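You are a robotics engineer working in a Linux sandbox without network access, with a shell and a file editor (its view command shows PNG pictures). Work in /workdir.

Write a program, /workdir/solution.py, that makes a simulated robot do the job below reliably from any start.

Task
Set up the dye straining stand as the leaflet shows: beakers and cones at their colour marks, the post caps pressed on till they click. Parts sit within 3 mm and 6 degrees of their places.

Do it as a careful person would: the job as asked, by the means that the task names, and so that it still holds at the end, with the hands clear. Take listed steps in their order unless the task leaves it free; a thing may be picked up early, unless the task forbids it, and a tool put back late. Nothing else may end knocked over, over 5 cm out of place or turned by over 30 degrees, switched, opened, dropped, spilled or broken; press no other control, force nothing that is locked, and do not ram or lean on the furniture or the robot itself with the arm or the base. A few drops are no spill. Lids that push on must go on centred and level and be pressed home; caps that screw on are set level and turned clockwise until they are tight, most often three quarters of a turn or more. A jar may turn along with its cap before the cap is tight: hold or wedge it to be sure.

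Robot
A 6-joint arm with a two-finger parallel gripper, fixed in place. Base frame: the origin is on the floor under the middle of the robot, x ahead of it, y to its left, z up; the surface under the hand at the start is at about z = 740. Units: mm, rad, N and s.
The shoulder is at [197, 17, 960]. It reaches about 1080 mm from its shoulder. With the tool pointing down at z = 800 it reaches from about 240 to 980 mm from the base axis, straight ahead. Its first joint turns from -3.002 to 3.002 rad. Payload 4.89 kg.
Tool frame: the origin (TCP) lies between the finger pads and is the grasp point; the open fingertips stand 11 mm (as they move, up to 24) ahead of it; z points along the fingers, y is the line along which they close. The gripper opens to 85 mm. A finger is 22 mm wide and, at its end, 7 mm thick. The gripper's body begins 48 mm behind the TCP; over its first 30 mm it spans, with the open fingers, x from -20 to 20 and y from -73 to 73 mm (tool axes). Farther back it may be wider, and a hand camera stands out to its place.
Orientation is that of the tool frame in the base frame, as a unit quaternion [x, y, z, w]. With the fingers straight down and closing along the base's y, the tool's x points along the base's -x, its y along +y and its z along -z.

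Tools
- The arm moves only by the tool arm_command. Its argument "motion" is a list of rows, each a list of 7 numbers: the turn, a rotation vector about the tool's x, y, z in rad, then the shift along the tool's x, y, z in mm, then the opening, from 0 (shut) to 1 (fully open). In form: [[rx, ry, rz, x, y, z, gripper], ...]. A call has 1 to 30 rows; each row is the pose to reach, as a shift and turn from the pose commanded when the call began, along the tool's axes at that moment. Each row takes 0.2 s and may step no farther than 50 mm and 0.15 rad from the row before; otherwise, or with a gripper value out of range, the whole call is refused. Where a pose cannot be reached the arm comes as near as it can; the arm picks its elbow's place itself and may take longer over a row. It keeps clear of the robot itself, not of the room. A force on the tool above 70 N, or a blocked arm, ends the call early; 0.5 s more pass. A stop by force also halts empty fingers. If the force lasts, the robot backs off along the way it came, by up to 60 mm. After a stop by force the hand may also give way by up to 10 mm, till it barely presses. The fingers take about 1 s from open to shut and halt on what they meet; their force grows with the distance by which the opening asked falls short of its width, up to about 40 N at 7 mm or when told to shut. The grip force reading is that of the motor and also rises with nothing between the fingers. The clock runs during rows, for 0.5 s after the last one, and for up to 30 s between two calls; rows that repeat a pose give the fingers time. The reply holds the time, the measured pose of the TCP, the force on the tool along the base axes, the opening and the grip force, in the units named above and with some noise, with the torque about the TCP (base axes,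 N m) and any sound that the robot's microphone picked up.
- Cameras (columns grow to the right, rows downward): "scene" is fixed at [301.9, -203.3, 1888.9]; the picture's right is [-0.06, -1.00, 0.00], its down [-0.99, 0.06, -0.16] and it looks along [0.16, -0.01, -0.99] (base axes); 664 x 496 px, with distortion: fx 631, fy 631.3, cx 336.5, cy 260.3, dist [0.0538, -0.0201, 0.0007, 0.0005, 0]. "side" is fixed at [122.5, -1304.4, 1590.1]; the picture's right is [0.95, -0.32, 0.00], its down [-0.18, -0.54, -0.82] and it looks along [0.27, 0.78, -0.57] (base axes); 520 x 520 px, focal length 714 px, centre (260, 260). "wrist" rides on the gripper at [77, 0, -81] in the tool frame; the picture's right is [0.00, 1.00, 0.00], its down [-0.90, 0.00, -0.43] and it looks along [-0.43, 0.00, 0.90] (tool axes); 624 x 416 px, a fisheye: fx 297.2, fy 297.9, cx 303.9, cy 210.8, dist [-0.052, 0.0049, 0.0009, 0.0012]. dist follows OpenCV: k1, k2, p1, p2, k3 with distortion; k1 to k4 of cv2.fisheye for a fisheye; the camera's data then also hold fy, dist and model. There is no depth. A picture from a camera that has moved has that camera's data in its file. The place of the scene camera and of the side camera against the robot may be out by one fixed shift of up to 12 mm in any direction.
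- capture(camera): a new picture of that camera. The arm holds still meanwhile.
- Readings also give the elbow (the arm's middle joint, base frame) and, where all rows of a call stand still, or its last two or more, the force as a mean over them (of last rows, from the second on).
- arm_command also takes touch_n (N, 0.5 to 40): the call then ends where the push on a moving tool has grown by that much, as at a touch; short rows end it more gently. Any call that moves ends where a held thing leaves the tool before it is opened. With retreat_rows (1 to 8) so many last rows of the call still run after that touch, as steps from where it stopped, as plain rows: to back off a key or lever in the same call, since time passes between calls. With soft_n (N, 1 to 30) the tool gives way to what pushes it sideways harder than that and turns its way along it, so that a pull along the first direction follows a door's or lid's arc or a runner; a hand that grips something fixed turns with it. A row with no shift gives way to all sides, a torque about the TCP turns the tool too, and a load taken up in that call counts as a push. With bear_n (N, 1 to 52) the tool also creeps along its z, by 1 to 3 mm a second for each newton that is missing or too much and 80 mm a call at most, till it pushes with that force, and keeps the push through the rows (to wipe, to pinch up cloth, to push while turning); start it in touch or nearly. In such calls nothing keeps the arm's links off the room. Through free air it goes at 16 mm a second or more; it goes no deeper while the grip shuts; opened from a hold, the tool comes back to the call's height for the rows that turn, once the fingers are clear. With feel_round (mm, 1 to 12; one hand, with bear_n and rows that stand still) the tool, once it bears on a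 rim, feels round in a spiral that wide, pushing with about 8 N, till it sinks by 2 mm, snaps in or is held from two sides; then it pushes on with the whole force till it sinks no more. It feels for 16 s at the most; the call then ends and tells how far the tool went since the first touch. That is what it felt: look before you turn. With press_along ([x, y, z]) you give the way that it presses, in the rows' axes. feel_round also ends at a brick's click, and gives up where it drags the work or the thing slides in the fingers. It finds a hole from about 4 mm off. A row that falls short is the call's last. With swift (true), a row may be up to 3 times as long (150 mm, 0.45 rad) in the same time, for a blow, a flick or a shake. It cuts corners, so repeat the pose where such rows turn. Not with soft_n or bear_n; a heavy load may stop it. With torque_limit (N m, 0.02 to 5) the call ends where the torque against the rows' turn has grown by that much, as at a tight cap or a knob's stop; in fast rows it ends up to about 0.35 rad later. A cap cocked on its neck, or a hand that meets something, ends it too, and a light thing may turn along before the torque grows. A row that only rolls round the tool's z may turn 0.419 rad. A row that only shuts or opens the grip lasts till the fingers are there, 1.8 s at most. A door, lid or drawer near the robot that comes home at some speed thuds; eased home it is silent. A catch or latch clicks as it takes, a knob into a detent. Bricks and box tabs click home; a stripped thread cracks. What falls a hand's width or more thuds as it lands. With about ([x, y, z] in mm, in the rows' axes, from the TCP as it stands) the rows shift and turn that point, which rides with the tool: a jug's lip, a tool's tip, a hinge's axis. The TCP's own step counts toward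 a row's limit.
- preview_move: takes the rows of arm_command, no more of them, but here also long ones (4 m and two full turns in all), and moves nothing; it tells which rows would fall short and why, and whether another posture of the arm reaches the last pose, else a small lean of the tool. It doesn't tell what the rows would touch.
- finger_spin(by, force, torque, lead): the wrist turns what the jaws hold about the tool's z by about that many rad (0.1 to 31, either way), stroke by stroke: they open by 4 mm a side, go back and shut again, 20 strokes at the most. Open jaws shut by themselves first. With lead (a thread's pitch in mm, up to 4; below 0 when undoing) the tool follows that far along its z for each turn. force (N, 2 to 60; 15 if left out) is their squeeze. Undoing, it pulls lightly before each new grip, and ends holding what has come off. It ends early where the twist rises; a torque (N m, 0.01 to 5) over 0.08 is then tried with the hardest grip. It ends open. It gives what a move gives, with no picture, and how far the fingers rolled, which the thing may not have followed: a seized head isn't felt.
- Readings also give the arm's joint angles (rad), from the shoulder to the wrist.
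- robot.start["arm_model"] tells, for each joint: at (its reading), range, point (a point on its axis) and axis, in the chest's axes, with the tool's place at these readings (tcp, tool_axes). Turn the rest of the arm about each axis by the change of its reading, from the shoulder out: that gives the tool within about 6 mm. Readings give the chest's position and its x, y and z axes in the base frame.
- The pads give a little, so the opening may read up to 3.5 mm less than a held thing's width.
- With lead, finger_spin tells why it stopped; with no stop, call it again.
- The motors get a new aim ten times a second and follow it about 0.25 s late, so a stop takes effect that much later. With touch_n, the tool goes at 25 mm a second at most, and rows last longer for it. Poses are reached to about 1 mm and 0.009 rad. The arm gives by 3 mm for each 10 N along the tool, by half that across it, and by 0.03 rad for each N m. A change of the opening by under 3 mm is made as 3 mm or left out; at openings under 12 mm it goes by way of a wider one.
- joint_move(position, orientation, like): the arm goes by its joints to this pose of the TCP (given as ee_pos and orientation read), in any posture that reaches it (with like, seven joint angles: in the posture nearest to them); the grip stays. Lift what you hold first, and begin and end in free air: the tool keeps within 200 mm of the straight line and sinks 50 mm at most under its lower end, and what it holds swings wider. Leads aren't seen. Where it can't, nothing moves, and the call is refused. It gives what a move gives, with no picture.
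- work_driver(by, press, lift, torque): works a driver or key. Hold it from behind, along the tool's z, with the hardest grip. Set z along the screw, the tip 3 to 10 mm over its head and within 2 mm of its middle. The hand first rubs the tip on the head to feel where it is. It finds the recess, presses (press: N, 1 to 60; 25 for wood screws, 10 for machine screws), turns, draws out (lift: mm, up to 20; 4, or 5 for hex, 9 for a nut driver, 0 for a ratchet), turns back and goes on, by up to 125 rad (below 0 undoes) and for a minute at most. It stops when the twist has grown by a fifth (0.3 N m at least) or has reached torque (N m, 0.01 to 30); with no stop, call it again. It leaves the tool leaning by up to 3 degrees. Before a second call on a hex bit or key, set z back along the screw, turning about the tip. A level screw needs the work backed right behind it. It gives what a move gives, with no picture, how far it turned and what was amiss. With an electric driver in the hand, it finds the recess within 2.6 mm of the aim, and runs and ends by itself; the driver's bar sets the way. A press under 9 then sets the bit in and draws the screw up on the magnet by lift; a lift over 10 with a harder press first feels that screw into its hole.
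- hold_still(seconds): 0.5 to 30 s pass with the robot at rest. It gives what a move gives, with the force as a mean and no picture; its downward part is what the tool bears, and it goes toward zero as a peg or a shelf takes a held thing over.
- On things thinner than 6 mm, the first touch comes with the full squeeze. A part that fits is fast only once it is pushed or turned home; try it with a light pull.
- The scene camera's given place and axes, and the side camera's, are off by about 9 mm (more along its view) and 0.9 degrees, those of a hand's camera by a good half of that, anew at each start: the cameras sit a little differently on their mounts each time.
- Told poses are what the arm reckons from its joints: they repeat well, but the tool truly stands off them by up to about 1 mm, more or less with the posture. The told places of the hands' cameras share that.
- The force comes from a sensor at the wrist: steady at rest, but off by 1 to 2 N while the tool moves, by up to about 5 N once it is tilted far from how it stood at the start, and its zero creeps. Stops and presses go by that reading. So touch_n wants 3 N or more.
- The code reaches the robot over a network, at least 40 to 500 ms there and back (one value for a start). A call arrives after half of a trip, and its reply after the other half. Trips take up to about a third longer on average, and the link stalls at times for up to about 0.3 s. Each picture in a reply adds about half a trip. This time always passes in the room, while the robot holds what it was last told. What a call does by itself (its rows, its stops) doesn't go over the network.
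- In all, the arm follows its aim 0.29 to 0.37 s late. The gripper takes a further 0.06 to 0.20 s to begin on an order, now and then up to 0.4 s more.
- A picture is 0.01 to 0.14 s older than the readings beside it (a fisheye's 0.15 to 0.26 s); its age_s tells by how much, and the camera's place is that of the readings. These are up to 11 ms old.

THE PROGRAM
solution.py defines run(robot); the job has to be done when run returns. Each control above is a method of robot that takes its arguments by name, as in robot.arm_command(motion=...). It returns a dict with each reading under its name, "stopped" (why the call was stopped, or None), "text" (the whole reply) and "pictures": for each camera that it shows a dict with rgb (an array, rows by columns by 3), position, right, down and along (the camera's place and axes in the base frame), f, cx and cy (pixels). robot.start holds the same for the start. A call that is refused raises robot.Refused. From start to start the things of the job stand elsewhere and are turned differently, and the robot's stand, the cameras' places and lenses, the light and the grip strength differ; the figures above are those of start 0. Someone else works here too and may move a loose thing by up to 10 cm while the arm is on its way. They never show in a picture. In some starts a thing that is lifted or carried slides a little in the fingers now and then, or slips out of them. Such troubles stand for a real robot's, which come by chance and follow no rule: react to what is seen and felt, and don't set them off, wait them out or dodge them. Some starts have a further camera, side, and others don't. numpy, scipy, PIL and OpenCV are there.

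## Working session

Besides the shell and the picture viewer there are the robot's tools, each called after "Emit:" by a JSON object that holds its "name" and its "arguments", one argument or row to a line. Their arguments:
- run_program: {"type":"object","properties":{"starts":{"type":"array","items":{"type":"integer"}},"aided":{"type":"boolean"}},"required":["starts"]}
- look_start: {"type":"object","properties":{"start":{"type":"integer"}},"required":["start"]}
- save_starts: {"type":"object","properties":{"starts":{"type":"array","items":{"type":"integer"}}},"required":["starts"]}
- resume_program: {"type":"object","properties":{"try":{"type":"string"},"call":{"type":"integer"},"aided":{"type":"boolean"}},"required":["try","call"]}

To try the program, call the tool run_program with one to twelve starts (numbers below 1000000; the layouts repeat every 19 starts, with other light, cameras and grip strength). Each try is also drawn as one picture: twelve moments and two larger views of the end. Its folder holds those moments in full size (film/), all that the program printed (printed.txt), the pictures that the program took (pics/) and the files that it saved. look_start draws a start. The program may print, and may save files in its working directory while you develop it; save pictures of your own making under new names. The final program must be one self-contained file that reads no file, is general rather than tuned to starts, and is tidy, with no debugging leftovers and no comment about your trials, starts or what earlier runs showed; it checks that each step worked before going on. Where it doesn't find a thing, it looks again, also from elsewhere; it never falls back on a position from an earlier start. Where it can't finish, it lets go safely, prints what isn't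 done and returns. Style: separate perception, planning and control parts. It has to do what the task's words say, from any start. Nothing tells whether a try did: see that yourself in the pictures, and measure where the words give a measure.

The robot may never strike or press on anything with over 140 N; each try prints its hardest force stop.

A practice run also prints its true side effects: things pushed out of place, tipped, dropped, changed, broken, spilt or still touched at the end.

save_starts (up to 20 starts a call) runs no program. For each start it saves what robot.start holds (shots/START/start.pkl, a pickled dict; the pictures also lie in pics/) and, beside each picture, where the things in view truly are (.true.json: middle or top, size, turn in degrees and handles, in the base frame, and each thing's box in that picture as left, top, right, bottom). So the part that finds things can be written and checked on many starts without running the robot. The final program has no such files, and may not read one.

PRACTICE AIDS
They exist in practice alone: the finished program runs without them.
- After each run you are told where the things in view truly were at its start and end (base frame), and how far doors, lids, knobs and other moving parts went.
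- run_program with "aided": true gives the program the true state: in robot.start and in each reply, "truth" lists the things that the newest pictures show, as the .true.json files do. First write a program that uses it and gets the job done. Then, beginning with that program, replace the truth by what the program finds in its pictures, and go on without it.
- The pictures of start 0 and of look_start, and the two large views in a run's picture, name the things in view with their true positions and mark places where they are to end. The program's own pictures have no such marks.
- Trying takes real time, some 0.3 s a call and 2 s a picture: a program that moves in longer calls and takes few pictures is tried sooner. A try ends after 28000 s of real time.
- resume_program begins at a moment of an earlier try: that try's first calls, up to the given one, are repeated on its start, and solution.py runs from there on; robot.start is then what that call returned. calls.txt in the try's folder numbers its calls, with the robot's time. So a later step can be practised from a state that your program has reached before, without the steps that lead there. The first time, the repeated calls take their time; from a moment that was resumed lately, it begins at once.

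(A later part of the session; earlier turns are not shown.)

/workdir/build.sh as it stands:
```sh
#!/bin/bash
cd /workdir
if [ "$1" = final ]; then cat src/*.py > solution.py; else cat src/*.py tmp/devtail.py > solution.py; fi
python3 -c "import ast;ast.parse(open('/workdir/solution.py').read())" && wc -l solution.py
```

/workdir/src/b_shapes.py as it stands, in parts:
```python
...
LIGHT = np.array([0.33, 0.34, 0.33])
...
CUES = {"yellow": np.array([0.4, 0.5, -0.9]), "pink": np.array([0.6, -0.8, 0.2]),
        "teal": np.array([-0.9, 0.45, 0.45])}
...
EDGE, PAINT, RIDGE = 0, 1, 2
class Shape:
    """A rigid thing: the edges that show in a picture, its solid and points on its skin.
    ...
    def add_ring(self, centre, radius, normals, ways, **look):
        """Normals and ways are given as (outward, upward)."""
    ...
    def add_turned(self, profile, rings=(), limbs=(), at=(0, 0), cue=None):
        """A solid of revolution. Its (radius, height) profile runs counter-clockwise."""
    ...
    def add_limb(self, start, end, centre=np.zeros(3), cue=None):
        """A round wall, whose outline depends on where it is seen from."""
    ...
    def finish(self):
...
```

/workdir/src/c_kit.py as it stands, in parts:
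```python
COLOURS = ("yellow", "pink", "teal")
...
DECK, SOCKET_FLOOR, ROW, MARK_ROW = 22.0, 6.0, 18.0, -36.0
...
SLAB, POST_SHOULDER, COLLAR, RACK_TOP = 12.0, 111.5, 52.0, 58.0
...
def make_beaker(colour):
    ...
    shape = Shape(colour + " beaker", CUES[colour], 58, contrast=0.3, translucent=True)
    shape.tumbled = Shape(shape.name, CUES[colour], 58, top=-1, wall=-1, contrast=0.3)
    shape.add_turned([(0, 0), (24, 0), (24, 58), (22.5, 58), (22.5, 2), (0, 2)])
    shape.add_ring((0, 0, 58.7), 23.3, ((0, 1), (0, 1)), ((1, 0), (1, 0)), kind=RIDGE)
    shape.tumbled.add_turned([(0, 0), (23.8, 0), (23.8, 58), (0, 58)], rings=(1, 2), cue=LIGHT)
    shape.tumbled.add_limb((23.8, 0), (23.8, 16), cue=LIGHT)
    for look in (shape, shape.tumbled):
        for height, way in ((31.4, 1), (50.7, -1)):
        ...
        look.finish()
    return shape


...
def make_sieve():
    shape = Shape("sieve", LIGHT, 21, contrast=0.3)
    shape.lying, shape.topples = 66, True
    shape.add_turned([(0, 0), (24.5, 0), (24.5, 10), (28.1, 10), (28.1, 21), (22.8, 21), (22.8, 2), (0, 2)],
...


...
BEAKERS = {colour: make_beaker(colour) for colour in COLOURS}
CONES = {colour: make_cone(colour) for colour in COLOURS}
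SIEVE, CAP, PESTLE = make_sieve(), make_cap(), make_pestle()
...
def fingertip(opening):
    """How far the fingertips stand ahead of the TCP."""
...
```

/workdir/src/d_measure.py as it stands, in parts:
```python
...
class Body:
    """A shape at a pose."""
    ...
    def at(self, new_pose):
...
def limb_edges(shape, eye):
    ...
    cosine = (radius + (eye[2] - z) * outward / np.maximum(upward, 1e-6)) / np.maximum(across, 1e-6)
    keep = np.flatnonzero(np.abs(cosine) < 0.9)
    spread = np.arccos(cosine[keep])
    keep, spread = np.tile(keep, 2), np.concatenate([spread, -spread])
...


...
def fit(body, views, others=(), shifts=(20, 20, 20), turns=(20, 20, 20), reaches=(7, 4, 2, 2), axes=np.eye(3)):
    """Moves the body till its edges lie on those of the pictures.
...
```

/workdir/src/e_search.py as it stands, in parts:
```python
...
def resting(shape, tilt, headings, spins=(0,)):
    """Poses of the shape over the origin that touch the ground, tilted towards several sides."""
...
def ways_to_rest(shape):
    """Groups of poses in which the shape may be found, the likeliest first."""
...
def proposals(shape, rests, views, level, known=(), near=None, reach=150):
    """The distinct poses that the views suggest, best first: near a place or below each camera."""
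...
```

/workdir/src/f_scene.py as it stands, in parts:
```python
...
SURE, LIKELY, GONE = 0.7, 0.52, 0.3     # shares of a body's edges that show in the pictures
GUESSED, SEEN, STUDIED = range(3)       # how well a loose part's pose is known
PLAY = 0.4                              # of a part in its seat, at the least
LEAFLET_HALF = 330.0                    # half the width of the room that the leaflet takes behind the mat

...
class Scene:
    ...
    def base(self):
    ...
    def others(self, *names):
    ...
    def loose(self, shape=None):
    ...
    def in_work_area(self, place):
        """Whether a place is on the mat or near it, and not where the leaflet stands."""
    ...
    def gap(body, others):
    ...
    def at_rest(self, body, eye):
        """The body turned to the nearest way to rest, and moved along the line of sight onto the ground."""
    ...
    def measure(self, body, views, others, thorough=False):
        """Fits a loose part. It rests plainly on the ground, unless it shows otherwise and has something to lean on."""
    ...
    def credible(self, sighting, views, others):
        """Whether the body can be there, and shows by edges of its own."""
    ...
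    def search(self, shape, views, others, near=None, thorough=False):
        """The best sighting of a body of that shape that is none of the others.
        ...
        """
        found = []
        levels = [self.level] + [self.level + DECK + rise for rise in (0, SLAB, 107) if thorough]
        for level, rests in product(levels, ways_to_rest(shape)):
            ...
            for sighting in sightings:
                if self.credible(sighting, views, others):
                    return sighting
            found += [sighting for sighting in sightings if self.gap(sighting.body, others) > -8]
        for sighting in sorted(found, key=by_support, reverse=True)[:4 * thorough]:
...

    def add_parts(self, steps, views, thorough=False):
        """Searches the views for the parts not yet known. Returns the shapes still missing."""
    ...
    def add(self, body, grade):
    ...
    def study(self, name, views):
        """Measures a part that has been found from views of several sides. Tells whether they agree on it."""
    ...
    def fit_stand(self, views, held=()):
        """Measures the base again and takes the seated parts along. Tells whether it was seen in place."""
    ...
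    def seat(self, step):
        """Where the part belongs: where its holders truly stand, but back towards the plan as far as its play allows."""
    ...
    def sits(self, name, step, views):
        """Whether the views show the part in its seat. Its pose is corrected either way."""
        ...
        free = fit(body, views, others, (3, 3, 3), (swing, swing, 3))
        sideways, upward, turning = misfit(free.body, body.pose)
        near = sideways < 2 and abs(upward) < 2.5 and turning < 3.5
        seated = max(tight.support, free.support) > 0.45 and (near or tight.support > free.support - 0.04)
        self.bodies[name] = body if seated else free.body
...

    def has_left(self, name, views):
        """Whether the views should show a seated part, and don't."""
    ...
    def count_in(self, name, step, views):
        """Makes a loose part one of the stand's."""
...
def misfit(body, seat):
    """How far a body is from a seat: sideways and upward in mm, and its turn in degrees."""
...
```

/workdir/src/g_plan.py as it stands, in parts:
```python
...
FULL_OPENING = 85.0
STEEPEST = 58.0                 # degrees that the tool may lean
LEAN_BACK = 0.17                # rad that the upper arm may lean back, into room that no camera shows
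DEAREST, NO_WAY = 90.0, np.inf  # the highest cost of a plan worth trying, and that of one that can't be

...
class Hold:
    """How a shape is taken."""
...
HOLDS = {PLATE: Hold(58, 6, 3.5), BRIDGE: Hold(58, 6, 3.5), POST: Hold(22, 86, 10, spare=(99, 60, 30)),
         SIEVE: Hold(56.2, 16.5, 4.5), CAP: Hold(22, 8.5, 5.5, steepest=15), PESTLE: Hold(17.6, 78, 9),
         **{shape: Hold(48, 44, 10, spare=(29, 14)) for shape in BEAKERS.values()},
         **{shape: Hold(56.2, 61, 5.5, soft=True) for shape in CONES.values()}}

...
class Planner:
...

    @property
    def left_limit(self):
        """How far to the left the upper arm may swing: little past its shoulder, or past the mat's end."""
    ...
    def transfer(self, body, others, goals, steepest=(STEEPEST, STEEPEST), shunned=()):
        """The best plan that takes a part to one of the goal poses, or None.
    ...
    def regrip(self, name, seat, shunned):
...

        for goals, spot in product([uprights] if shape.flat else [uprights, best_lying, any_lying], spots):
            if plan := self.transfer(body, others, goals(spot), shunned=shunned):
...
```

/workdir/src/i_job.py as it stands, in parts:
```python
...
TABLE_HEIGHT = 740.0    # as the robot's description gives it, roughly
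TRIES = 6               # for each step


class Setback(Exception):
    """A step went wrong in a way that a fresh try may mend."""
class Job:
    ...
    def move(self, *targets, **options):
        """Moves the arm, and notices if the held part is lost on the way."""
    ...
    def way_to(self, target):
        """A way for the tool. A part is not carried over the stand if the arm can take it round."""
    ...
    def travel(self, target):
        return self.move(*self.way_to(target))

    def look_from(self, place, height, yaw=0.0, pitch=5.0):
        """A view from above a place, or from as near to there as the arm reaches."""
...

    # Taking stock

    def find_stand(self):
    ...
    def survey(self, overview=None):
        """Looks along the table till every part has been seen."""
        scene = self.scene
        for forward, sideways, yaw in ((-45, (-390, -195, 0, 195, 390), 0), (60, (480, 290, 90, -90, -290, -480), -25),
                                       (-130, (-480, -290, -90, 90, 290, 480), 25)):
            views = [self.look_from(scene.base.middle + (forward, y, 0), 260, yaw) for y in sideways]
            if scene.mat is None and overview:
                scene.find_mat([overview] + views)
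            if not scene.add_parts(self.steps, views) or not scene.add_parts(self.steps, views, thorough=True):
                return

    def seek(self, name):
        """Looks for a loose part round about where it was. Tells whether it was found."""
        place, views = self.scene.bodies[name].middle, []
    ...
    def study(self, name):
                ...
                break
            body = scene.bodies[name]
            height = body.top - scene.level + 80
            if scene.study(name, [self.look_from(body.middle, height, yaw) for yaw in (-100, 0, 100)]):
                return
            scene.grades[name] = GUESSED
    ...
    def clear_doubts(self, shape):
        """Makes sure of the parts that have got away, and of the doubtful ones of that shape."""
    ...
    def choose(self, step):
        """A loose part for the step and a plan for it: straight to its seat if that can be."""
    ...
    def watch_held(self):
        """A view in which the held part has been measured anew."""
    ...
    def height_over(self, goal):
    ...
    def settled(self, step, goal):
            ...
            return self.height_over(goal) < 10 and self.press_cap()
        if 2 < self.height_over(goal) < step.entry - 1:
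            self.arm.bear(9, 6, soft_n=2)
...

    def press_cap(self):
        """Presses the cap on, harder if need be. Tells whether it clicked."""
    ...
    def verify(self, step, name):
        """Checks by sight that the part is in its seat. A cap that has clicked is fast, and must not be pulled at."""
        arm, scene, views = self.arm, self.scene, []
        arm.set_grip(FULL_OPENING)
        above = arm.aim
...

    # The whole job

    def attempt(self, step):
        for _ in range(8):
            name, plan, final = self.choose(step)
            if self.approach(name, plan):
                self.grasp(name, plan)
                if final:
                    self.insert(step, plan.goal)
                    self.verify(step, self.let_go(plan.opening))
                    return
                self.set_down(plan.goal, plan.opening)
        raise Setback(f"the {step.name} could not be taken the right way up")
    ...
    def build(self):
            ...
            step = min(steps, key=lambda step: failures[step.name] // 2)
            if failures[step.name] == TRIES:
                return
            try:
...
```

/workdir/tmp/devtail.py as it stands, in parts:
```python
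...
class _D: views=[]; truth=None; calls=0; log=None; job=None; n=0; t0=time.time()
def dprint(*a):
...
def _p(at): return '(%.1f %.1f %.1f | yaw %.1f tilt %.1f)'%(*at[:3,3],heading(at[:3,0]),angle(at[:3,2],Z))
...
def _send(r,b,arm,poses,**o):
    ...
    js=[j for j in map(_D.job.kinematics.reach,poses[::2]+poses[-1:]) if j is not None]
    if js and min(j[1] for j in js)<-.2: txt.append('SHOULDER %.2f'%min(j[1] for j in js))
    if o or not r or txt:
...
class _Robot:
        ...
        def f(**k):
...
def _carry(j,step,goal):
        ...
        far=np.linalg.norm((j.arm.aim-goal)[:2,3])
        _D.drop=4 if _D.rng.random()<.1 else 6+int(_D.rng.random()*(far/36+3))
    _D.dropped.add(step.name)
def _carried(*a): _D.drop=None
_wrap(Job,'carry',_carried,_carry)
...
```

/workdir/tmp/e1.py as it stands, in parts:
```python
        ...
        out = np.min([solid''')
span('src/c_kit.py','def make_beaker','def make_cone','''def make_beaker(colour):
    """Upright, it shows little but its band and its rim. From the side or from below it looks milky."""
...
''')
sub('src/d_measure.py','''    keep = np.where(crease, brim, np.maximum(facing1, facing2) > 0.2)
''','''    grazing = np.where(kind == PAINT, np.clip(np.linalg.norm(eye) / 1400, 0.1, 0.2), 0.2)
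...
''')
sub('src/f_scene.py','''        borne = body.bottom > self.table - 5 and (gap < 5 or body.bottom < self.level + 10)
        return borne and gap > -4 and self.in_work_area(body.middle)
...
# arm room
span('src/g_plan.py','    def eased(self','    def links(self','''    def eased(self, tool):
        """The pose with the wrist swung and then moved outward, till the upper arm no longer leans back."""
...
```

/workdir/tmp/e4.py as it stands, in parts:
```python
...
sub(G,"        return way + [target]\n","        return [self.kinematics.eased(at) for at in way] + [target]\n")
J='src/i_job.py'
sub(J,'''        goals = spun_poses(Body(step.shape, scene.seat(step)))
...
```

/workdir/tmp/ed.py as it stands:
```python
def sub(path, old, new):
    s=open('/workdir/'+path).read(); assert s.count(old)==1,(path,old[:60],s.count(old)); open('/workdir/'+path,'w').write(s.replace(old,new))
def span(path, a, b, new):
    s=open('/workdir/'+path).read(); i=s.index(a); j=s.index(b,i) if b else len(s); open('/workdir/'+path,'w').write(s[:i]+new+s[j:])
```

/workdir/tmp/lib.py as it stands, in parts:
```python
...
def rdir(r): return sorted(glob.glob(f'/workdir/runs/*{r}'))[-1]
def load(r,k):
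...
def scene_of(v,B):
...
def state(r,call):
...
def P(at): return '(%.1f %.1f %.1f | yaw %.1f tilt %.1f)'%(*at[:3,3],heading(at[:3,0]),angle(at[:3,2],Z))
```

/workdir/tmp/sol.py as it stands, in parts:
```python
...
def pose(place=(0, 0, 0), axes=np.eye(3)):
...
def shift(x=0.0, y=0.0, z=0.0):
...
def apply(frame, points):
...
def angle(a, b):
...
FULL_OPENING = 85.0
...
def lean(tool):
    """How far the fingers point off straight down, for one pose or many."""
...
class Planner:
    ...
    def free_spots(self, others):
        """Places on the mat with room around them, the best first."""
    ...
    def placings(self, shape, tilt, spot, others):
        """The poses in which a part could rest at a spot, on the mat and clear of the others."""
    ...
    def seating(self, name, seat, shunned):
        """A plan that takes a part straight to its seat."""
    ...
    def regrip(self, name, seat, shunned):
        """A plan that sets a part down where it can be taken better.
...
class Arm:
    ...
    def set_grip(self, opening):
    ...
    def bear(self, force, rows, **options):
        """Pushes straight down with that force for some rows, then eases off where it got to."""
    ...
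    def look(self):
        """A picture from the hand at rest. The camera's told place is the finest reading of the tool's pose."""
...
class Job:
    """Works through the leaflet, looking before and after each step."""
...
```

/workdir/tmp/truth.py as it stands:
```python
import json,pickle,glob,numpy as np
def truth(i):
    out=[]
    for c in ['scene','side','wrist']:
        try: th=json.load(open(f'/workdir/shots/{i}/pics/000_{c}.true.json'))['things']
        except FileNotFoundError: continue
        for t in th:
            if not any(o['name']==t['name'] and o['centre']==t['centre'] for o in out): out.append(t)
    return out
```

View /workdir/tmp/a.png

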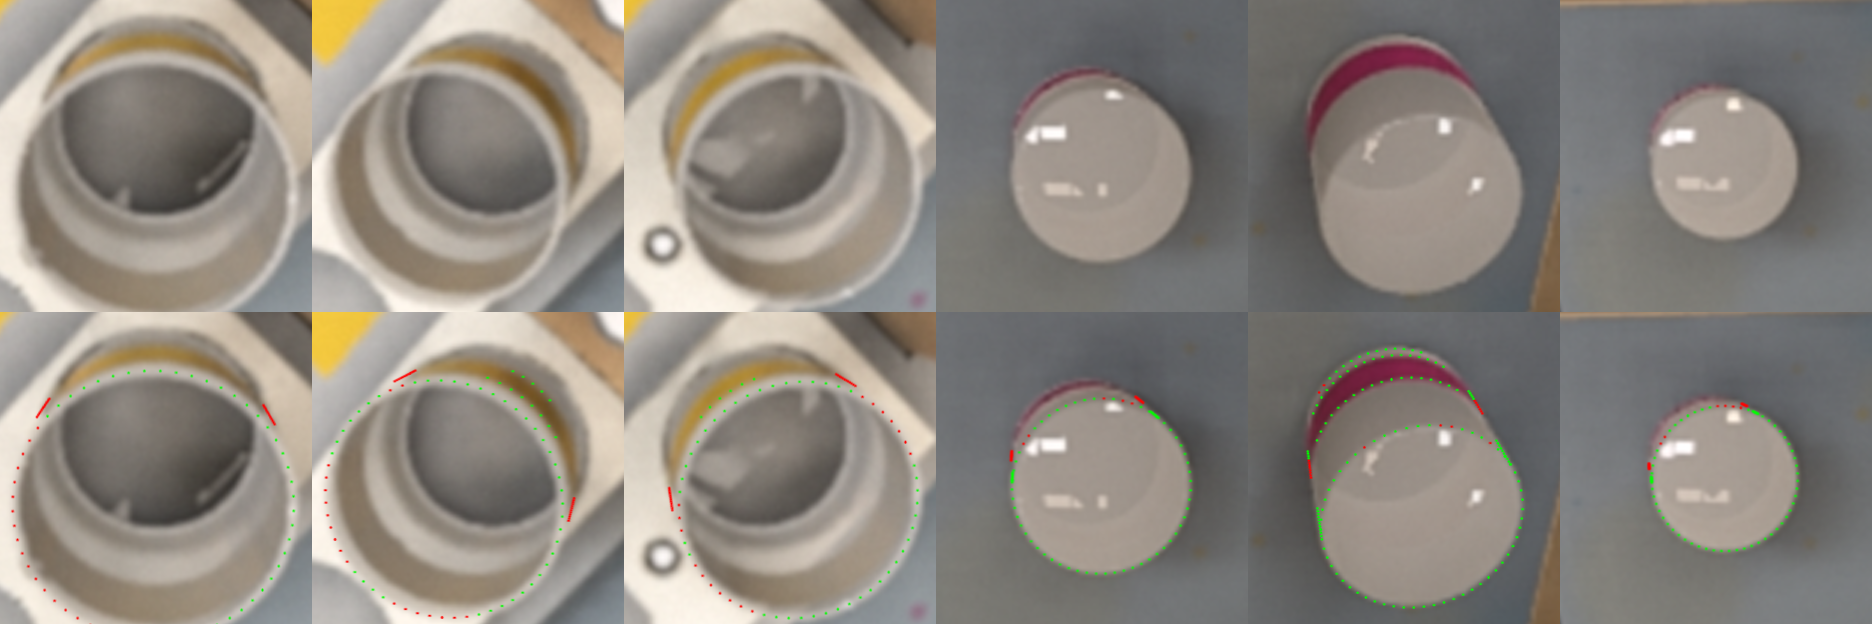

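```bash
cd /workdir/tmp; cat > e2.py <<'E'
from ed import *
sub('src/c_kit.py','''58, top=-1, wall=-1, contrast=0.3)
''','''58, top=0, wall=0, contrast=0.3)
''')
sub('src/c_kit.py','''    shape.tumbled.add_limb((23.8, 0), (23.8, 16), cue=LIGHT)
''','''    shape.tumbled.add_limb((23.8, 0), (23.8, 9), cue=LIGHT)
    shape.tumbled.samples = [ring[::3] for ring in shape.tumbled.samples]   # the band has to tell its colour
''')
sub('src/d_measure.py','''    keep = np.flatnonzero(np.abs(cosine) < 0.9)
''','''    keep = np.flatnonzero((np.abs(cosine) < 0.9) & (across > 0.3 * np.abs(eye[2] - z)))
''')
E
python3 e2.py; cat > t28.py <<'E'
from lib import *
import os
def mk(colour,r,h):
    shape = Shape(colour + " beaker", CUES[colour], 58, contrast=0.3, translucent=True)
    shape.add_turned([(0, 0), (24, 0), (24, 58), (22.5, 58), (22.5, 2), (0, 2)])
    shape.add_ring((0, 0, h), r, ((0, 1), (0, 1)), ((1, 0), (1, 0)), kind=RIDGE)
    for height, way in ((31.4, 1), (50.7, -1)):
        shape.add_ring((0, 0, height), 24.2, ((1, 0), (1, 0)), ((0, way), (0, -way)), kind=PAINT)
    shape.add_limb((24.4, 31.4), (24.4, 50.7))
    return shape.finish()
cases=[]
for R in ['012_start15','012_start17','012_start18','012_start19','012_start20','012_start26','012_start27','012_start28','012_start30','015_start33']:
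    n=len(os.listdir(rdir(R)+'/v'))
    for k in range(6,min(n,95)):
        d=pickle.load(open(f'{rdir(R)}/v/{k:03d}.pkl','rb'))
        cam=(d['tool']@d['mount'])[:3,3]
        near=[nm for nm,(s,p) in d['bodies'].items() if 'beaker' in s and np.linalg.norm(p[:3,3]+58*Z-cam)<175 and np.linalg.norm(p[:2,3]-d['tool'][:2,3])<40 and p[2,2]>.99]
        if near and 'bridge' not in d['bodies']:
            v,B,H=load(R,k); cases.append((R,k,v,B[near[0]],[b for nm,b in B.items() if nm!=near[0]]+([H] if H else []),B[near[0]].pose[2,3]>760))
print(len(cases))
for r,h in [(23.3,58.7),(23.0,58.7),(22.7,58.7),(23.3,58),(23,58),(22.7,58),(23.3,57.3),(23,57.3)]:
    S={c:mk(c,r,h) for c in COLOURS}
    res=np.array([(fit(Body(S[b.shape.name.split()[0]],b.pose),[v],o,(1,1,.05),(.02,.02,.5),(3,2)).support,seated) for R,k,v,b,o,seated in cases])
    print(r,h,'loose %.3f min %.2f'%(res[res[:,1]==0,0].mean(),res[res[:,1]==0,0].min()),'seated %.3f'%res[res[:,1]==1,0].mean(),np.sort(res[res[:,1]==1,0])[:6])
E
python3 t28.py
```

```text
59
23.3 58.7 loose 0.819 min 0.10 seated 0.694 [0.48 0.51 0.57 0.58 0.61 0.64]
23.0 58.7 loose 0.730 min 0.10 seated 0.619 [0.37 0.38 0.5  0.52 0.52 0.58]
22.7 58.7 loose 0.554 min 0.11 seated 0.493 [0.28 0.32 0.39 0.41 0.42 0.45]
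23.3 58 loose 0.801 min 0.08 seated 0.670 [0.46 0.51 0.55 0.56 0.58 0.61]
23 58 loose 0.660 min 0.12 seated 0.584 [0.35 0.38 0.46 0.48 0.5  0.53]
22.7 58 loose 0.511 min 0.12 seated 0.479 [0.28 0.28 0.36 0.42 0.43 0.45]
23.3 57.3 loose 0.701 min 0.09 seated 0.599 [0.43 0.47 0.49 0.53 0.53 0.54]
23 57.3 loose 0.593 min 0.12 seated 0.534 [0.27 0.39 0.41 0.45 0.49 0.51]
```

```bash
cd /workdir/tmp; cat > e3.py <<'E'
from ed import *
J='src/i_job.py'
sub(J,'''TRIES = 6               # for each step
''','''TRIES = 6               # for each step
PATIENCE = 3000.0       # s for the whole job
''')
sub(J,'''        return self.move(*self.way_to(target))
''','''        return self.move(*self.way_to(target), step=25 if self.held else 42)
''')
sub(J,'''    # Taking stock
''','''    def look_round(self, body):
        """Close views of a body from three sides."""
        return [self.look_from(body.middle, body.top - self.scene.level + 80, yaw) for yaw in (-100, 0, 100)]

    # Taking stock
''')
sub(J,'''            body = scene.bodies[name]
            height = body.top - scene.level + 80
            if scene.study(name, [self.look_from(body.middle, height, yaw) for yaw in (-100, 0, 100)]):
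''','''            if scene.study(name, self.look_round(scene.bodies[name])):
''')
sub(J,'''        scene = self.scene
        self.clear_doubts(step.shape)
        names''','''        scene = self.scene
        names''')
span(J,'        if 2 < self.height_over(goal) < step.entry - 1:','    def press_cap','''        before = step.entry
        while 2 < self.height_over(goal) < before - 1:
            before = self.height_over(goal)
            self.arm.bear(9, 6, soft_n=2)
            self.watch_held()
        return self.height_over(goal) < 3

''')
span(J,'        arm, scene, views = self.arm, self.scene, []\n        arm.set_grip(FULL','    # The whole job','''        scene = self.scene
        self.arm.set_grip(FULL_OPENING)
        for closely in (False, True):
            views = self.look_round(Body(step.shape, scene.seat(step))) if closely else [self.arm.look()]
            scene.fit_stand(views)
            if step.shape is CAP or scene.sits(name, step, views):
                scene.count_in(name, step, views)
                return
        raise Setback(f"the {step.name} does not sit in its place")

''')
sub(J,'''        for _ in range(8):
            name, plan, final = self.choose(step)
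''','''        for _ in range(8):
            if self.out_of_time():
                break
            self.clear_doubts(step.shape)
            if name := self.scene.lying_in(step):
                self.verify(step, name)
                return
            name, plan, final = self.choose(step)
''')
sub(J,'''    def attempt(self, step):
''','''    def out_of_time(self):
        return self.arm.reading["time"] > PATIENCE

    def attempt(self, step):
''')
sub(J,'''            if failures[step.name] == TRIES:
''','''            if failures[step.name] == TRIES or self.out_of_time():
''')
sub('src/f_scene.py','''    def has_left(self''','''    def lying_in(self, step):
        """The loose part, if any, that has come to lie in the step's seat. A cap would still want pressing."""
        for name in self.loose(step.shape):
            if step.shape is not CAP and np.less(np.abs(misfit(self.bodies[name], self.seat(step))), IN_SEAT).all():
                return name
        return None

    def has_left(self''')
sub('src/f_scene.py','''        sideways, upward, turning = misfit(free.body, body.pose)
        near = sideways < 2 and abs(upward) < 2.5 and turning < 3.5
        seated = max(tight.support, free.support) > 0.45 and''','''        near = np.less(np.abs(misfit(free.body, body.pose)), IN_SEAT).all()
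        seated = max(tight.support, free.support) > 0.45 and''')
sub('src/f_scene.py','''LEAFLET_HALF =''','''IN_SEAT = (2.0, 2.5, 3.5)               # the largest misfit of a seated part
LEAFLET_HALF =''')
E
python3 e3.py; cat > t29.py <<'E'
from lib import *
import os
for R in ['015_start3','015_start8','015_start33','012_start31','012_start22','015_start2','012_start15']:
    sc,pl,steps,d=state(R,sorted(int(f[5:-4]) for f in os.listdir(rdir(R)) if f.startswith('state'))[0])
    out=[]
    for nm in ('well plate','first post','yellow beaker','teal beaker','bridge','pestle'):
        st=steps[nm]
        for n in sc.loose(st.shape):
            p=pl.seating(n,sc.base.pose@st.seat,[])
            out.append('%s %s'%(nm[:6],'%.0f/%.0f c%.0f'%(lean(p.start@p.grip),lean(p.goal@p.grip),p.cost) if p else None))
    print(R,'%.0f'%pl.left_limit,out)
v,B,H=load('015_start5',218); sc=scene_of(v,B)
for ks in ([218],[217],[216,217,218]):
    t=time.time(); s=sc.search(SIEVE,[load('015_start5',k)[0] for k in ks],sc.others('loose sieve 0'),B['loose sieve 0'].middle); print(s and (P(s.body.pose),s.body.middle,s.support),time.time()-t)
E
python3 t29.py
```

```text
015_start3 160 ['well p 24/24 c20', 'first  0/0 c0', 'first  0/0 c0', 'yellow 0/0 c0', 'teal b 6/6 c3', 'bridge 0/0 c0', 'pestle 0/0 c0']
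015_start8 160 ['well p 0/0 c5', 'first  0/0 c1', 'first  0/0 c0', 'yellow 0/0 c0', 'teal b 0/0 c0', 'bridge 0/0 c0', 'pestle 0/0 c1']
015_start33 279 ['well p 30/30 c30', 'first  0/0 c0', 'first  0/0 c0', 'yellow 6/6 c4', 'teal b 6/6 c4', 'bridge 0/0 c0', 'pestle 0/0 c0']
012_start31 160 ['well p 0/0 c1', 'first  0/0 c0', 'first  0/0 c0', 'yellow 0/0 c0', 'teal b 5/12 c5', 'bridge 0/0 c0', 'pestle 0/0 c0']
012_start22 160 ['well p 30/30 c21', 'first  0/0 c0', 'first  0/0 c0', 'yellow 0/0 c0', 'teal b 6/6 c3', 'bridge 0/0 c0', 'pestle 0/0 c0']
015_start2 277 ['well p 6/6 c4', 'first  0/0 c0', 'first  0/0 c0', 'yellow 0/0 c0', 'teal b 0/0 c0', 'bridge 0/0 c1', 'pestle 0/0 c0']
012_start15 328 ['well p 6/6 c9', 'first  0/0 c0', 'first  0/0 c0', 'yellow 0/0 c0', 'teal b 0/0 c0', 'bridge 6/6 c4', 'pestle 0/0 c0']
('(527.4 -362.2 784.6 | yaw -121.2 tilt 151.7)', array([ 528.12, -357.27,  775.32]), np.float64(0.5318369523247473)) 0.9095571041107178
('(527.2 -362.4 783.8 | yaw -121.8 tilt 151.5)', array([ 528.05, -357.4 ,  774.56]), np.float64(0.5734470752990986)) 0.8383126258850098
('(528.4 -351.1 763.0 | yaw -74.4 tilt 35.9)', array([ 528.53, -357.25,  771.54]), np.float64(0.870534075860859)) 2.776047706604004
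```

```bash
cd /workdir/tmp; cat > e4.py <<'E'
from ed import *
span('src/f_scene.py','        found = []\n        levels','    def add_parts','''        found, likely = [], []
        levels = [self.level] + [self.level + DECK + rise for rise in (0, SLAB, 107) if thorough]
        for level, rests in product(levels, ways_to_rest(shape)):
            options = proposals(shape, rests, views, level, others if level == self.level else (), near)
            options = [body for body in options if self.in_work_area(body.middle)][:5]
            sightings = sorted((self.measure(body, views, others) for body in options), key=by_support, reverse=True)
            if best := next((sighting for sighting in sightings if self.credible(sighting, views, others)), None):
                if best.support > SURE or angle(best.body.axis, Z) < 5:
                    return best
                likely.append(best)
            found += [sighting for sighting in sightings if self.gap(sighting.body, others) > -8]
        for sighting in sorted(found, key=by_support, reverse=True)[:4 * thorough]:
            sighting = self.measure(sighting.body, views, others, thorough)
            likely += [sighting] * self.credible(sighting, views, others)
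        return max(likely, key=by_support, default=None)

''')
E
python3 e4.py; grep -n "def credible" -A12 ../src/f_scene.py | tail -5; cat t24.py; python3 t29.py | tail -3
```

```text
202-        own = [without_edges(view, near) for view in views]
203-        return fit(body, own, others, (0.1,) * 3, (0.1,) * 3, (2,)).support > LIKELY
204-
205-    def search(self, shape, views, others, near=None, thorough=False):
206-        """The best sighting of a body of that shape that is none of the others.
from lib import *
def show(tag,p,t):
    print('  ',tag,'%.1fs'%(time.time()-t),p and ('cost %.0f lean %.0f/%.0f grip z %.0f open %.0f -> %s'%(p.cost,lean(p.start@p.grip),lean(p.goal@p.grip),apply(p.grip,fingertip(p.opening-10)*Z)[2],p.opening,P(p.goal))),flush=True)
for R,call,stepname,n in (('013_start33',166,'pink beaker','loose pink beaker 0'),('013_start2',84,'first post','loose post 0'),('013_start3',222,'teal beaker','loose teal beaker 0'),('013_start4',-1,'second post','loose post 0'),('013_start5',103,'second post','loose post 0')):
    if call<0: call=sorted(int(f.split('state')[-1][:-4]) for f in glob.glob(rdir(R)+'/state*'))[-2]
    sc,pl,steps,d=state(R,call)
    if n not in sc.bodies: n=sc.loose(steps[stepname].shape)[0]
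    seat=sc.seat(steps[stepname]); print(R,P(sc.bodies[n].pose),[s.round().tolist() for s in pl.free_spots(sc.others(n))])
    for k in range(4):
        t=time.time(); p=pl.seating(n,seat,[]); show('seat',p,t)
        if p: break
        t=time.time(); p=pl.regrip(n,seat,[]); show('regrip',p,t)
        if not p: break
        sc.bodies[n]=sc.bodies[n].at(p.goal)
('(529.2 -352.0 758.8 | yaw -90.5 tilt 34.9)', array([ 529.25, -358.04,  767.44]), np.float64(0.9194497208857292)) 1.125786542892456
('(529.4 -352.7 757.7 | yaw -90.5 tilt 34.8)', array([ 529.38, -358.71,  766.3 ]), np.float64(0.916563553323251)) 1.0853817462921143
('(528.4 -351.1 763.0 | yaw -74.4 tilt 35.9)', array([ 528.53, -357.25,  771.54]), np.float64(0.870534075860859)) 2.7610692977905273
```

```bash
cd /workdir/tmp; python3 - <<'E'
from ed import *
sub('src/f_scene.py','''            likely += [sighting] * self.credible(sighting, views, others)
''','''            if self.credible(sighting, views, others):
                likely.append(sighting)
''')
E
cat > t30.py <<'E'
from lib import *
def show(tag,p,t):
    print('  ',tag,'%.1fs'%(time.time()-t),p and ('cost %.0f lean %.0f/%.0f grip z %.0f open %.0f -> %s'%(p.cost,lean(p.start@p.grip),lean(p.goal@p.grip),apply(p.grip,fingertip(p.opening-10)*Z)[2],p.opening,P(p.goal))),flush=True)
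def chain(sc,pl,step,body):
    for n in sc.loose(step.shape): del sc.bodies[n]
    n=sc.add(body,STUDIED); seat=sc.base.pose@step.seat; print(step.name,P(body.pose))
    for k in range(4):
        t=time.time(); p=pl.seating(n,seat,[]); show('seat',p,t)
        if p: break
        t=time.time(); p=pl.regrip(n,seat,[]); show('regrip',p,t)
        if not p: break
        sc.bodies[n]=sc.at_rest(sc.bodies[n].at(p.goal),p.goal[:3,3]+1e4*Z)
sc,pl,steps,d=state('015_start5',945)
st=steps['sieve for the teal cone']
v=[load('015_start5',k) for k in (216,217,218)]
s=sc.search(SIEVE,[x[0] for x in v],sc.others('loose sieve 0'),sc.bodies['loose sieve 0'].middle)
chain(sc,pl,st,s.body)
for xy in ((420,-350),(480,-520),(400,-150)):
    chain(sc,pl,st,Body(SIEVE,shift(*xy,sc.level)@resting(SIEVE,180,1)[0]))
sc,pl,steps,d=state('015_start5',795)
for xy in ((420,-350),(400,-150)):
    chain(sc,pl,steps['yellow cone'],Body(CONES['yellow'],shift(*xy,sc.level)@resting(CONES['yellow'],180,1)[0]))
sc,pl,steps,d=state('015_start5',459)
for xy in ((420,-350),(560,80)):
    chain(sc,pl,steps['yellow beaker'],Body(BEAKERS['yellow'],shift(*xy,sc.level)@resting(BEAKERS['yellow'],180,1)[0]))
E
python3 t30.py
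```

```text
sieve for the teal cone (528.4 -351.1 762.9 | yaw -74.4 tilt 35.9)
   seat 2.0s cost 12 lean 19/18 grip z 14 open 70 -> (553.0 -263.2 884.9 | yaw -45.0 tilt 0.2)
sieve for the teal cone (420.0 -350.0 769.4 | yaw 180.0 tilt 180.0)
   seat 0.1s None
   regrip 3.5s None
sieve for the teal cone (480.0 -520.0 769.4 | yaw 180.0 tilt 180.0)
   seat 0.1s None
   regrip 3.4s None
sieve for the teal cone (400.0 -150.0 769.4 | yaw 180.0 tilt 180.0)
   seat 0.1s None
   regrip 3.4s None
yellow cone (420.0 -350.0 817.4 | yaw 180.0 tilt 180.0)
   seat 0.1s None
   regrip 3.2s None
yellow cone (400.0 -150.0 817.4 | yaw 180.0 tilt 180.0)
   seat 0.1s None
   regrip 3.2s None
yellow beaker (420.0 -350.0 806.4 | yaw 180.0 tilt 180.0)
   seat 0.2s None
   regrip 2.6s cost 26 lean 42/50 grip z 36 open 62 -> (386.3 164.4 772.3 | yaw 150.0 tilt 90.0)
   seat 0.2s None
   regrip 0.4s cost 23 lean 54/36 grip z 36 open 62 -> (400.8 189.5 748.4 | yaw -15.0 tilt 0.0)
   seat 0.3s cost 0 lean 0/0 grip z 35 open 62 -> (551.7 -115.2 770.3 | yaw -60.0 tilt 0.2)
yellow beaker (560.0 80.0 806.4 | yaw 180.0 tilt 180.0)
   seat 0.2s None
   regrip 2.1s cost 26 lean 42/50 grip z 36 open 62 -> (386.3 164.4 772.3 | yaw 150.0 tilt 90.0)
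   seat 0.2s None
   regrip 0.4s cost 23 lean 54/36 grip z 36 open 62 -> (400.8 189.5 748.4 | yaw -15.0 tilt 0.0)
   seat 0.3s cost 0 lean 0/0 grip z 35 open 62 -> (551.7 -115.2 770.3 | yaw -60.0 tilt 0.2)
```

```bash
cd /workdir/tmp; cat > e5.py <<'E'
from ed import *
G='src/g_plan.py'
sub('src/c_kit.py','shape.lying, shape.topples = 66, True','shape.lying, shape.topples = 54, True')
sub(G,'''STEEPEST = 58.0                 # degrees that the tool may lean
''','''STEEPEST = 58.0                 # degrees that the tool may lean
FLATTEST = 80.0                 # and that it may lean to tip over a part that stands on its head
''')
sub(G,'SIEVE: Hold(56.2, 16.5, 4.5), CAP','SIEVE: Hold(56.2, 16.5, 4.5, spare=(12,)), CAP')
sub(G,'Hold(56.2, 61, 5.5, soft=True)','Hold(56.2, 61, 5.5, soft=True, spare=(56,))')
span(G,'        for goals, spot in product([uprights]','    @property\n    def front','''        ways = [(uprights, STEEPEST), (best_lying, STEEPEST), (any_lying, STEEPEST), (any_lying, FLATTEST)]
        for (goals, limit), spot in product(ways[:1] if shape.flat else ways, spots):
            if plan := self.transfer(body, others, goals(spot), (STEEPEST, limit), shunned):
                return plan
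        return None

''')
E
python3 e5.py; python3 t30.py
```

```text
sieve for the teal cone (528.4 -351.1 762.9 | yaw -74.4 tilt 35.9)
   seat 2.7s cost 12 lean 19/18 grip z 14 open 70 -> (553.0 -263.2 884.9 | yaw -45.0 tilt 0.2)
sieve for the teal cone (420.0 -350.0 769.4 | yaw 180.0 tilt 180.0)
   seat 0.1s None
   regrip 5.8s None
sieve for the teal cone (480.0 -520.0 769.4 | yaw 180.0 tilt 180.0)
   seat 0.1s None
   regrip 5.8s None
sieve for the teal cone (400.0 -150.0 769.4 | yaw 180.0 tilt 180.0)
   seat 0.1s None
   regrip 5.9s None
yellow cone (420.0 -350.0 817.4 | yaw 180.0 tilt 180.0)
   seat 0.1s None
   regrip 4.5s cost 30 lean 42/73 grip z 59 open 70 -> (516.4 217.5 751.9 | yaw 60.0 tilt 65.0)
   seat 0.5s cost 18 lean 47/18 grip z 57 open 70 -> (551.3 -115.1 826.0 | yaw -75.0 tilt 0.2)
yellow cone (400.0 -150.0 817.4 | yaw 180.0 tilt 180.0)
   seat 0.1s None
   regrip 4.7s cost 30 lean 42/73 grip z 59 open 70 -> (516.4 217.5 751.9 | yaw 60.0 tilt 65.0)
   seat 0.5s cost 18 lean 47/18 grip z 57 open 70 -> (551.3 -115.1 826.0 | yaw -75.0 tilt 0.2)
yellow beaker (420.0 -350.0 806.4 | yaw 180.0 tilt 180.0)
   seat 0.2s None
   regrip 2.6s cost 26 lean 42/50 grip z 36 open 62 -> (386.3 164.4 772.3 | yaw 150.0 tilt 90.0)
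   seat 0.2s None
   regrip 0.4s cost 23 lean 54/36 grip z 36 open 62 -> (400.8 189.5 748.4 | yaw -15.0 tilt 0.0)
   seat 0.3s cost 0 lean 0/0 grip z 35 open 62 -> (551.7 -115.2 770.3 | yaw -60.0 tilt 0.2)
yellow beaker (560.0 80.0 806.4 | yaw 180.0 tilt 180.0)
   seat 0.2s None
   regrip 2.2s cost 26 lean 42/50 grip z 36 open 62 -> (386.3 164.4 772.3 | yaw 150.0 tilt 90.0)
   seat 0.2s None
   regrip 0.5s cost 23 lean 54/36 grip z 36 open 62 -> (400.8 189.5 748.4 | yaw -15.0 tilt 0.0)
   seat 0.4s cost 0 lean 0/0 grip z 35 open 62 -> (551.7 -115.2 770.3 | yaw -60.0 tilt 0.2)
```

```bash
cd /workdir/tmp; python3 - <<'E'
from ed import *
sub('src/c_kit.py','shape.lying, shape.topples = 54, True','shape.lying, shape.topples = 60, True')
E
python3 t30.py 2>&1 | head -14; sed -n '/_D.drop=None; _D.rng/,/^Arm.send=_dsend/p' devtail.py | head -3
```

```text
sieve for the teal cone (528.4 -351.1 762.9 | yaw -74.4 tilt 35.9)
   seat 3.3s cost 12 lean 19/18 grip z 14 open 70 -> (553.0 -263.2 884.9 | yaw -45.0 tilt 0.2)
sieve for the teal cone (420.0 -350.0 769.4 | yaw 180.0 tilt 180.0)
   seat 0.1s None
   regrip 5.9s cost 36 lean 48/72 grip z 11 open 70 -> (505.3 198.3 769.5 | yaw 60.0 tilt 60.0)
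   seat 0.4s cost 0 lean 0/0 grip z 13 open 70 -> (553.0 -263.2 884.9 | yaw -45.0 tilt 0.2)
sieve for the teal cone (480.0 -520.0 769.4 | yaw 180.0 tilt 180.0)
   seat 0.1s None
   regrip 5.4s cost 36 lean 48/72 grip z 11 open 70 -> (505.3 198.3 769.5 | yaw 60.0 tilt 60.0)
   seat 0.4s cost 0 lean 0/0 grip z 13 open 70 -> (553.0 -263.2 884.9 | yaw -45.0 tilt 0.2)
sieve for the teal cone (400.0 -150.0 769.4 | yaw 180.0 tilt 180.0)
   seat 0.1s None
   regrip 6.1s cost 36 lean 48/72 grip z 11 open 70 -> (505.3 198.3 769.5 | yaw 60.0 tilt 60.0)
   seat 0.4s cost 0 lean 0/0 grip z 13 open 70 -> (553.0 -263.2 884.9 | yaw -45.0 tilt 0.2)
_D.drop=None; _D.rng=None; _D.dropped=set()
def _carry(j,step,goal):
    cfg=eval(open('/workdir/drops.txt').read()) if os.path.exists('/workdir/drops.txt') else {}
```

```bash
cd /workdir/tmp; python3 - <<'E'
from ed import *
sub('tmp/devtail.py','''def _carried(*a)''','''def _cfg(j):
    _D.rng=_D.rng or np.random.default_rng(int(abs(j.scene.base.pose[:3,3].sum())*1e4)%2**31)
    return eval(open('/workdir/drops.txt').read()) if os.path.exists('/workdir/drops.txt') else {}
_choose=Job.choose; _D.flipped=set()
def _flip(j,step):
    r=_choose(j,step); kind=step.shape.name.split()[-1]; cfg=_cfg(j)
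    if kind not in _D.flipped and _D.rng.random()<cfg.get('flip '+kind,0):
        name=r[0]; body,others=j.scene.bodies[name],j.scene.others(name); j.planner.arm_costs={}
        for spot in j.planner.free_spots(others):
            if p:=j.planner.transfer(body,others,j.planner.placings(step.shape,120,spot,others),(58,80)):
                dprint('INDUCED flip',_p(p.goal)); _D.flipped.add(kind); _D.dropped.add(step.name); return name,p,False
    return r
Job.choose=_flip
def _carried(*a)''')
sub('tmp/devtail.py','''    cfg=eval(open('/workdir/drops.txt').read()) if os.path.exists('/workdir/drops.txt') else {}
    _D.rng=_D.rng or np.random.default_rng(int(abs(j.scene.base.pose[:3,3].sum())*1e4)%2**31)
    if step''','''    cfg=_cfg(j)
    if step''')
sub('tmp/devtail.py','far/36+3','far/20+4')
sub('tmp/devtail.py','>2300','>2900')
sub('tmp/devtail.py',"min(j[1] for j in js)<-.2: txt.append('SHOULDER %.2f'%min(j[1] for j in js))","min(j[1] for j in js)<-.22: txt.append('SHOULDER %.2f'%min(j[1] for j in js))")
E
cd ..; echo "{'post':.15,'beaker':.3,'cone':.2,'pestle':.2,'plate':.1,'bridge':.1,'sieve':.3,'cap':.3,'flip sieve':.2,'flip cone':.15}" > drops.txt; ./build.sh
```

```text
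2298 solution.py
```

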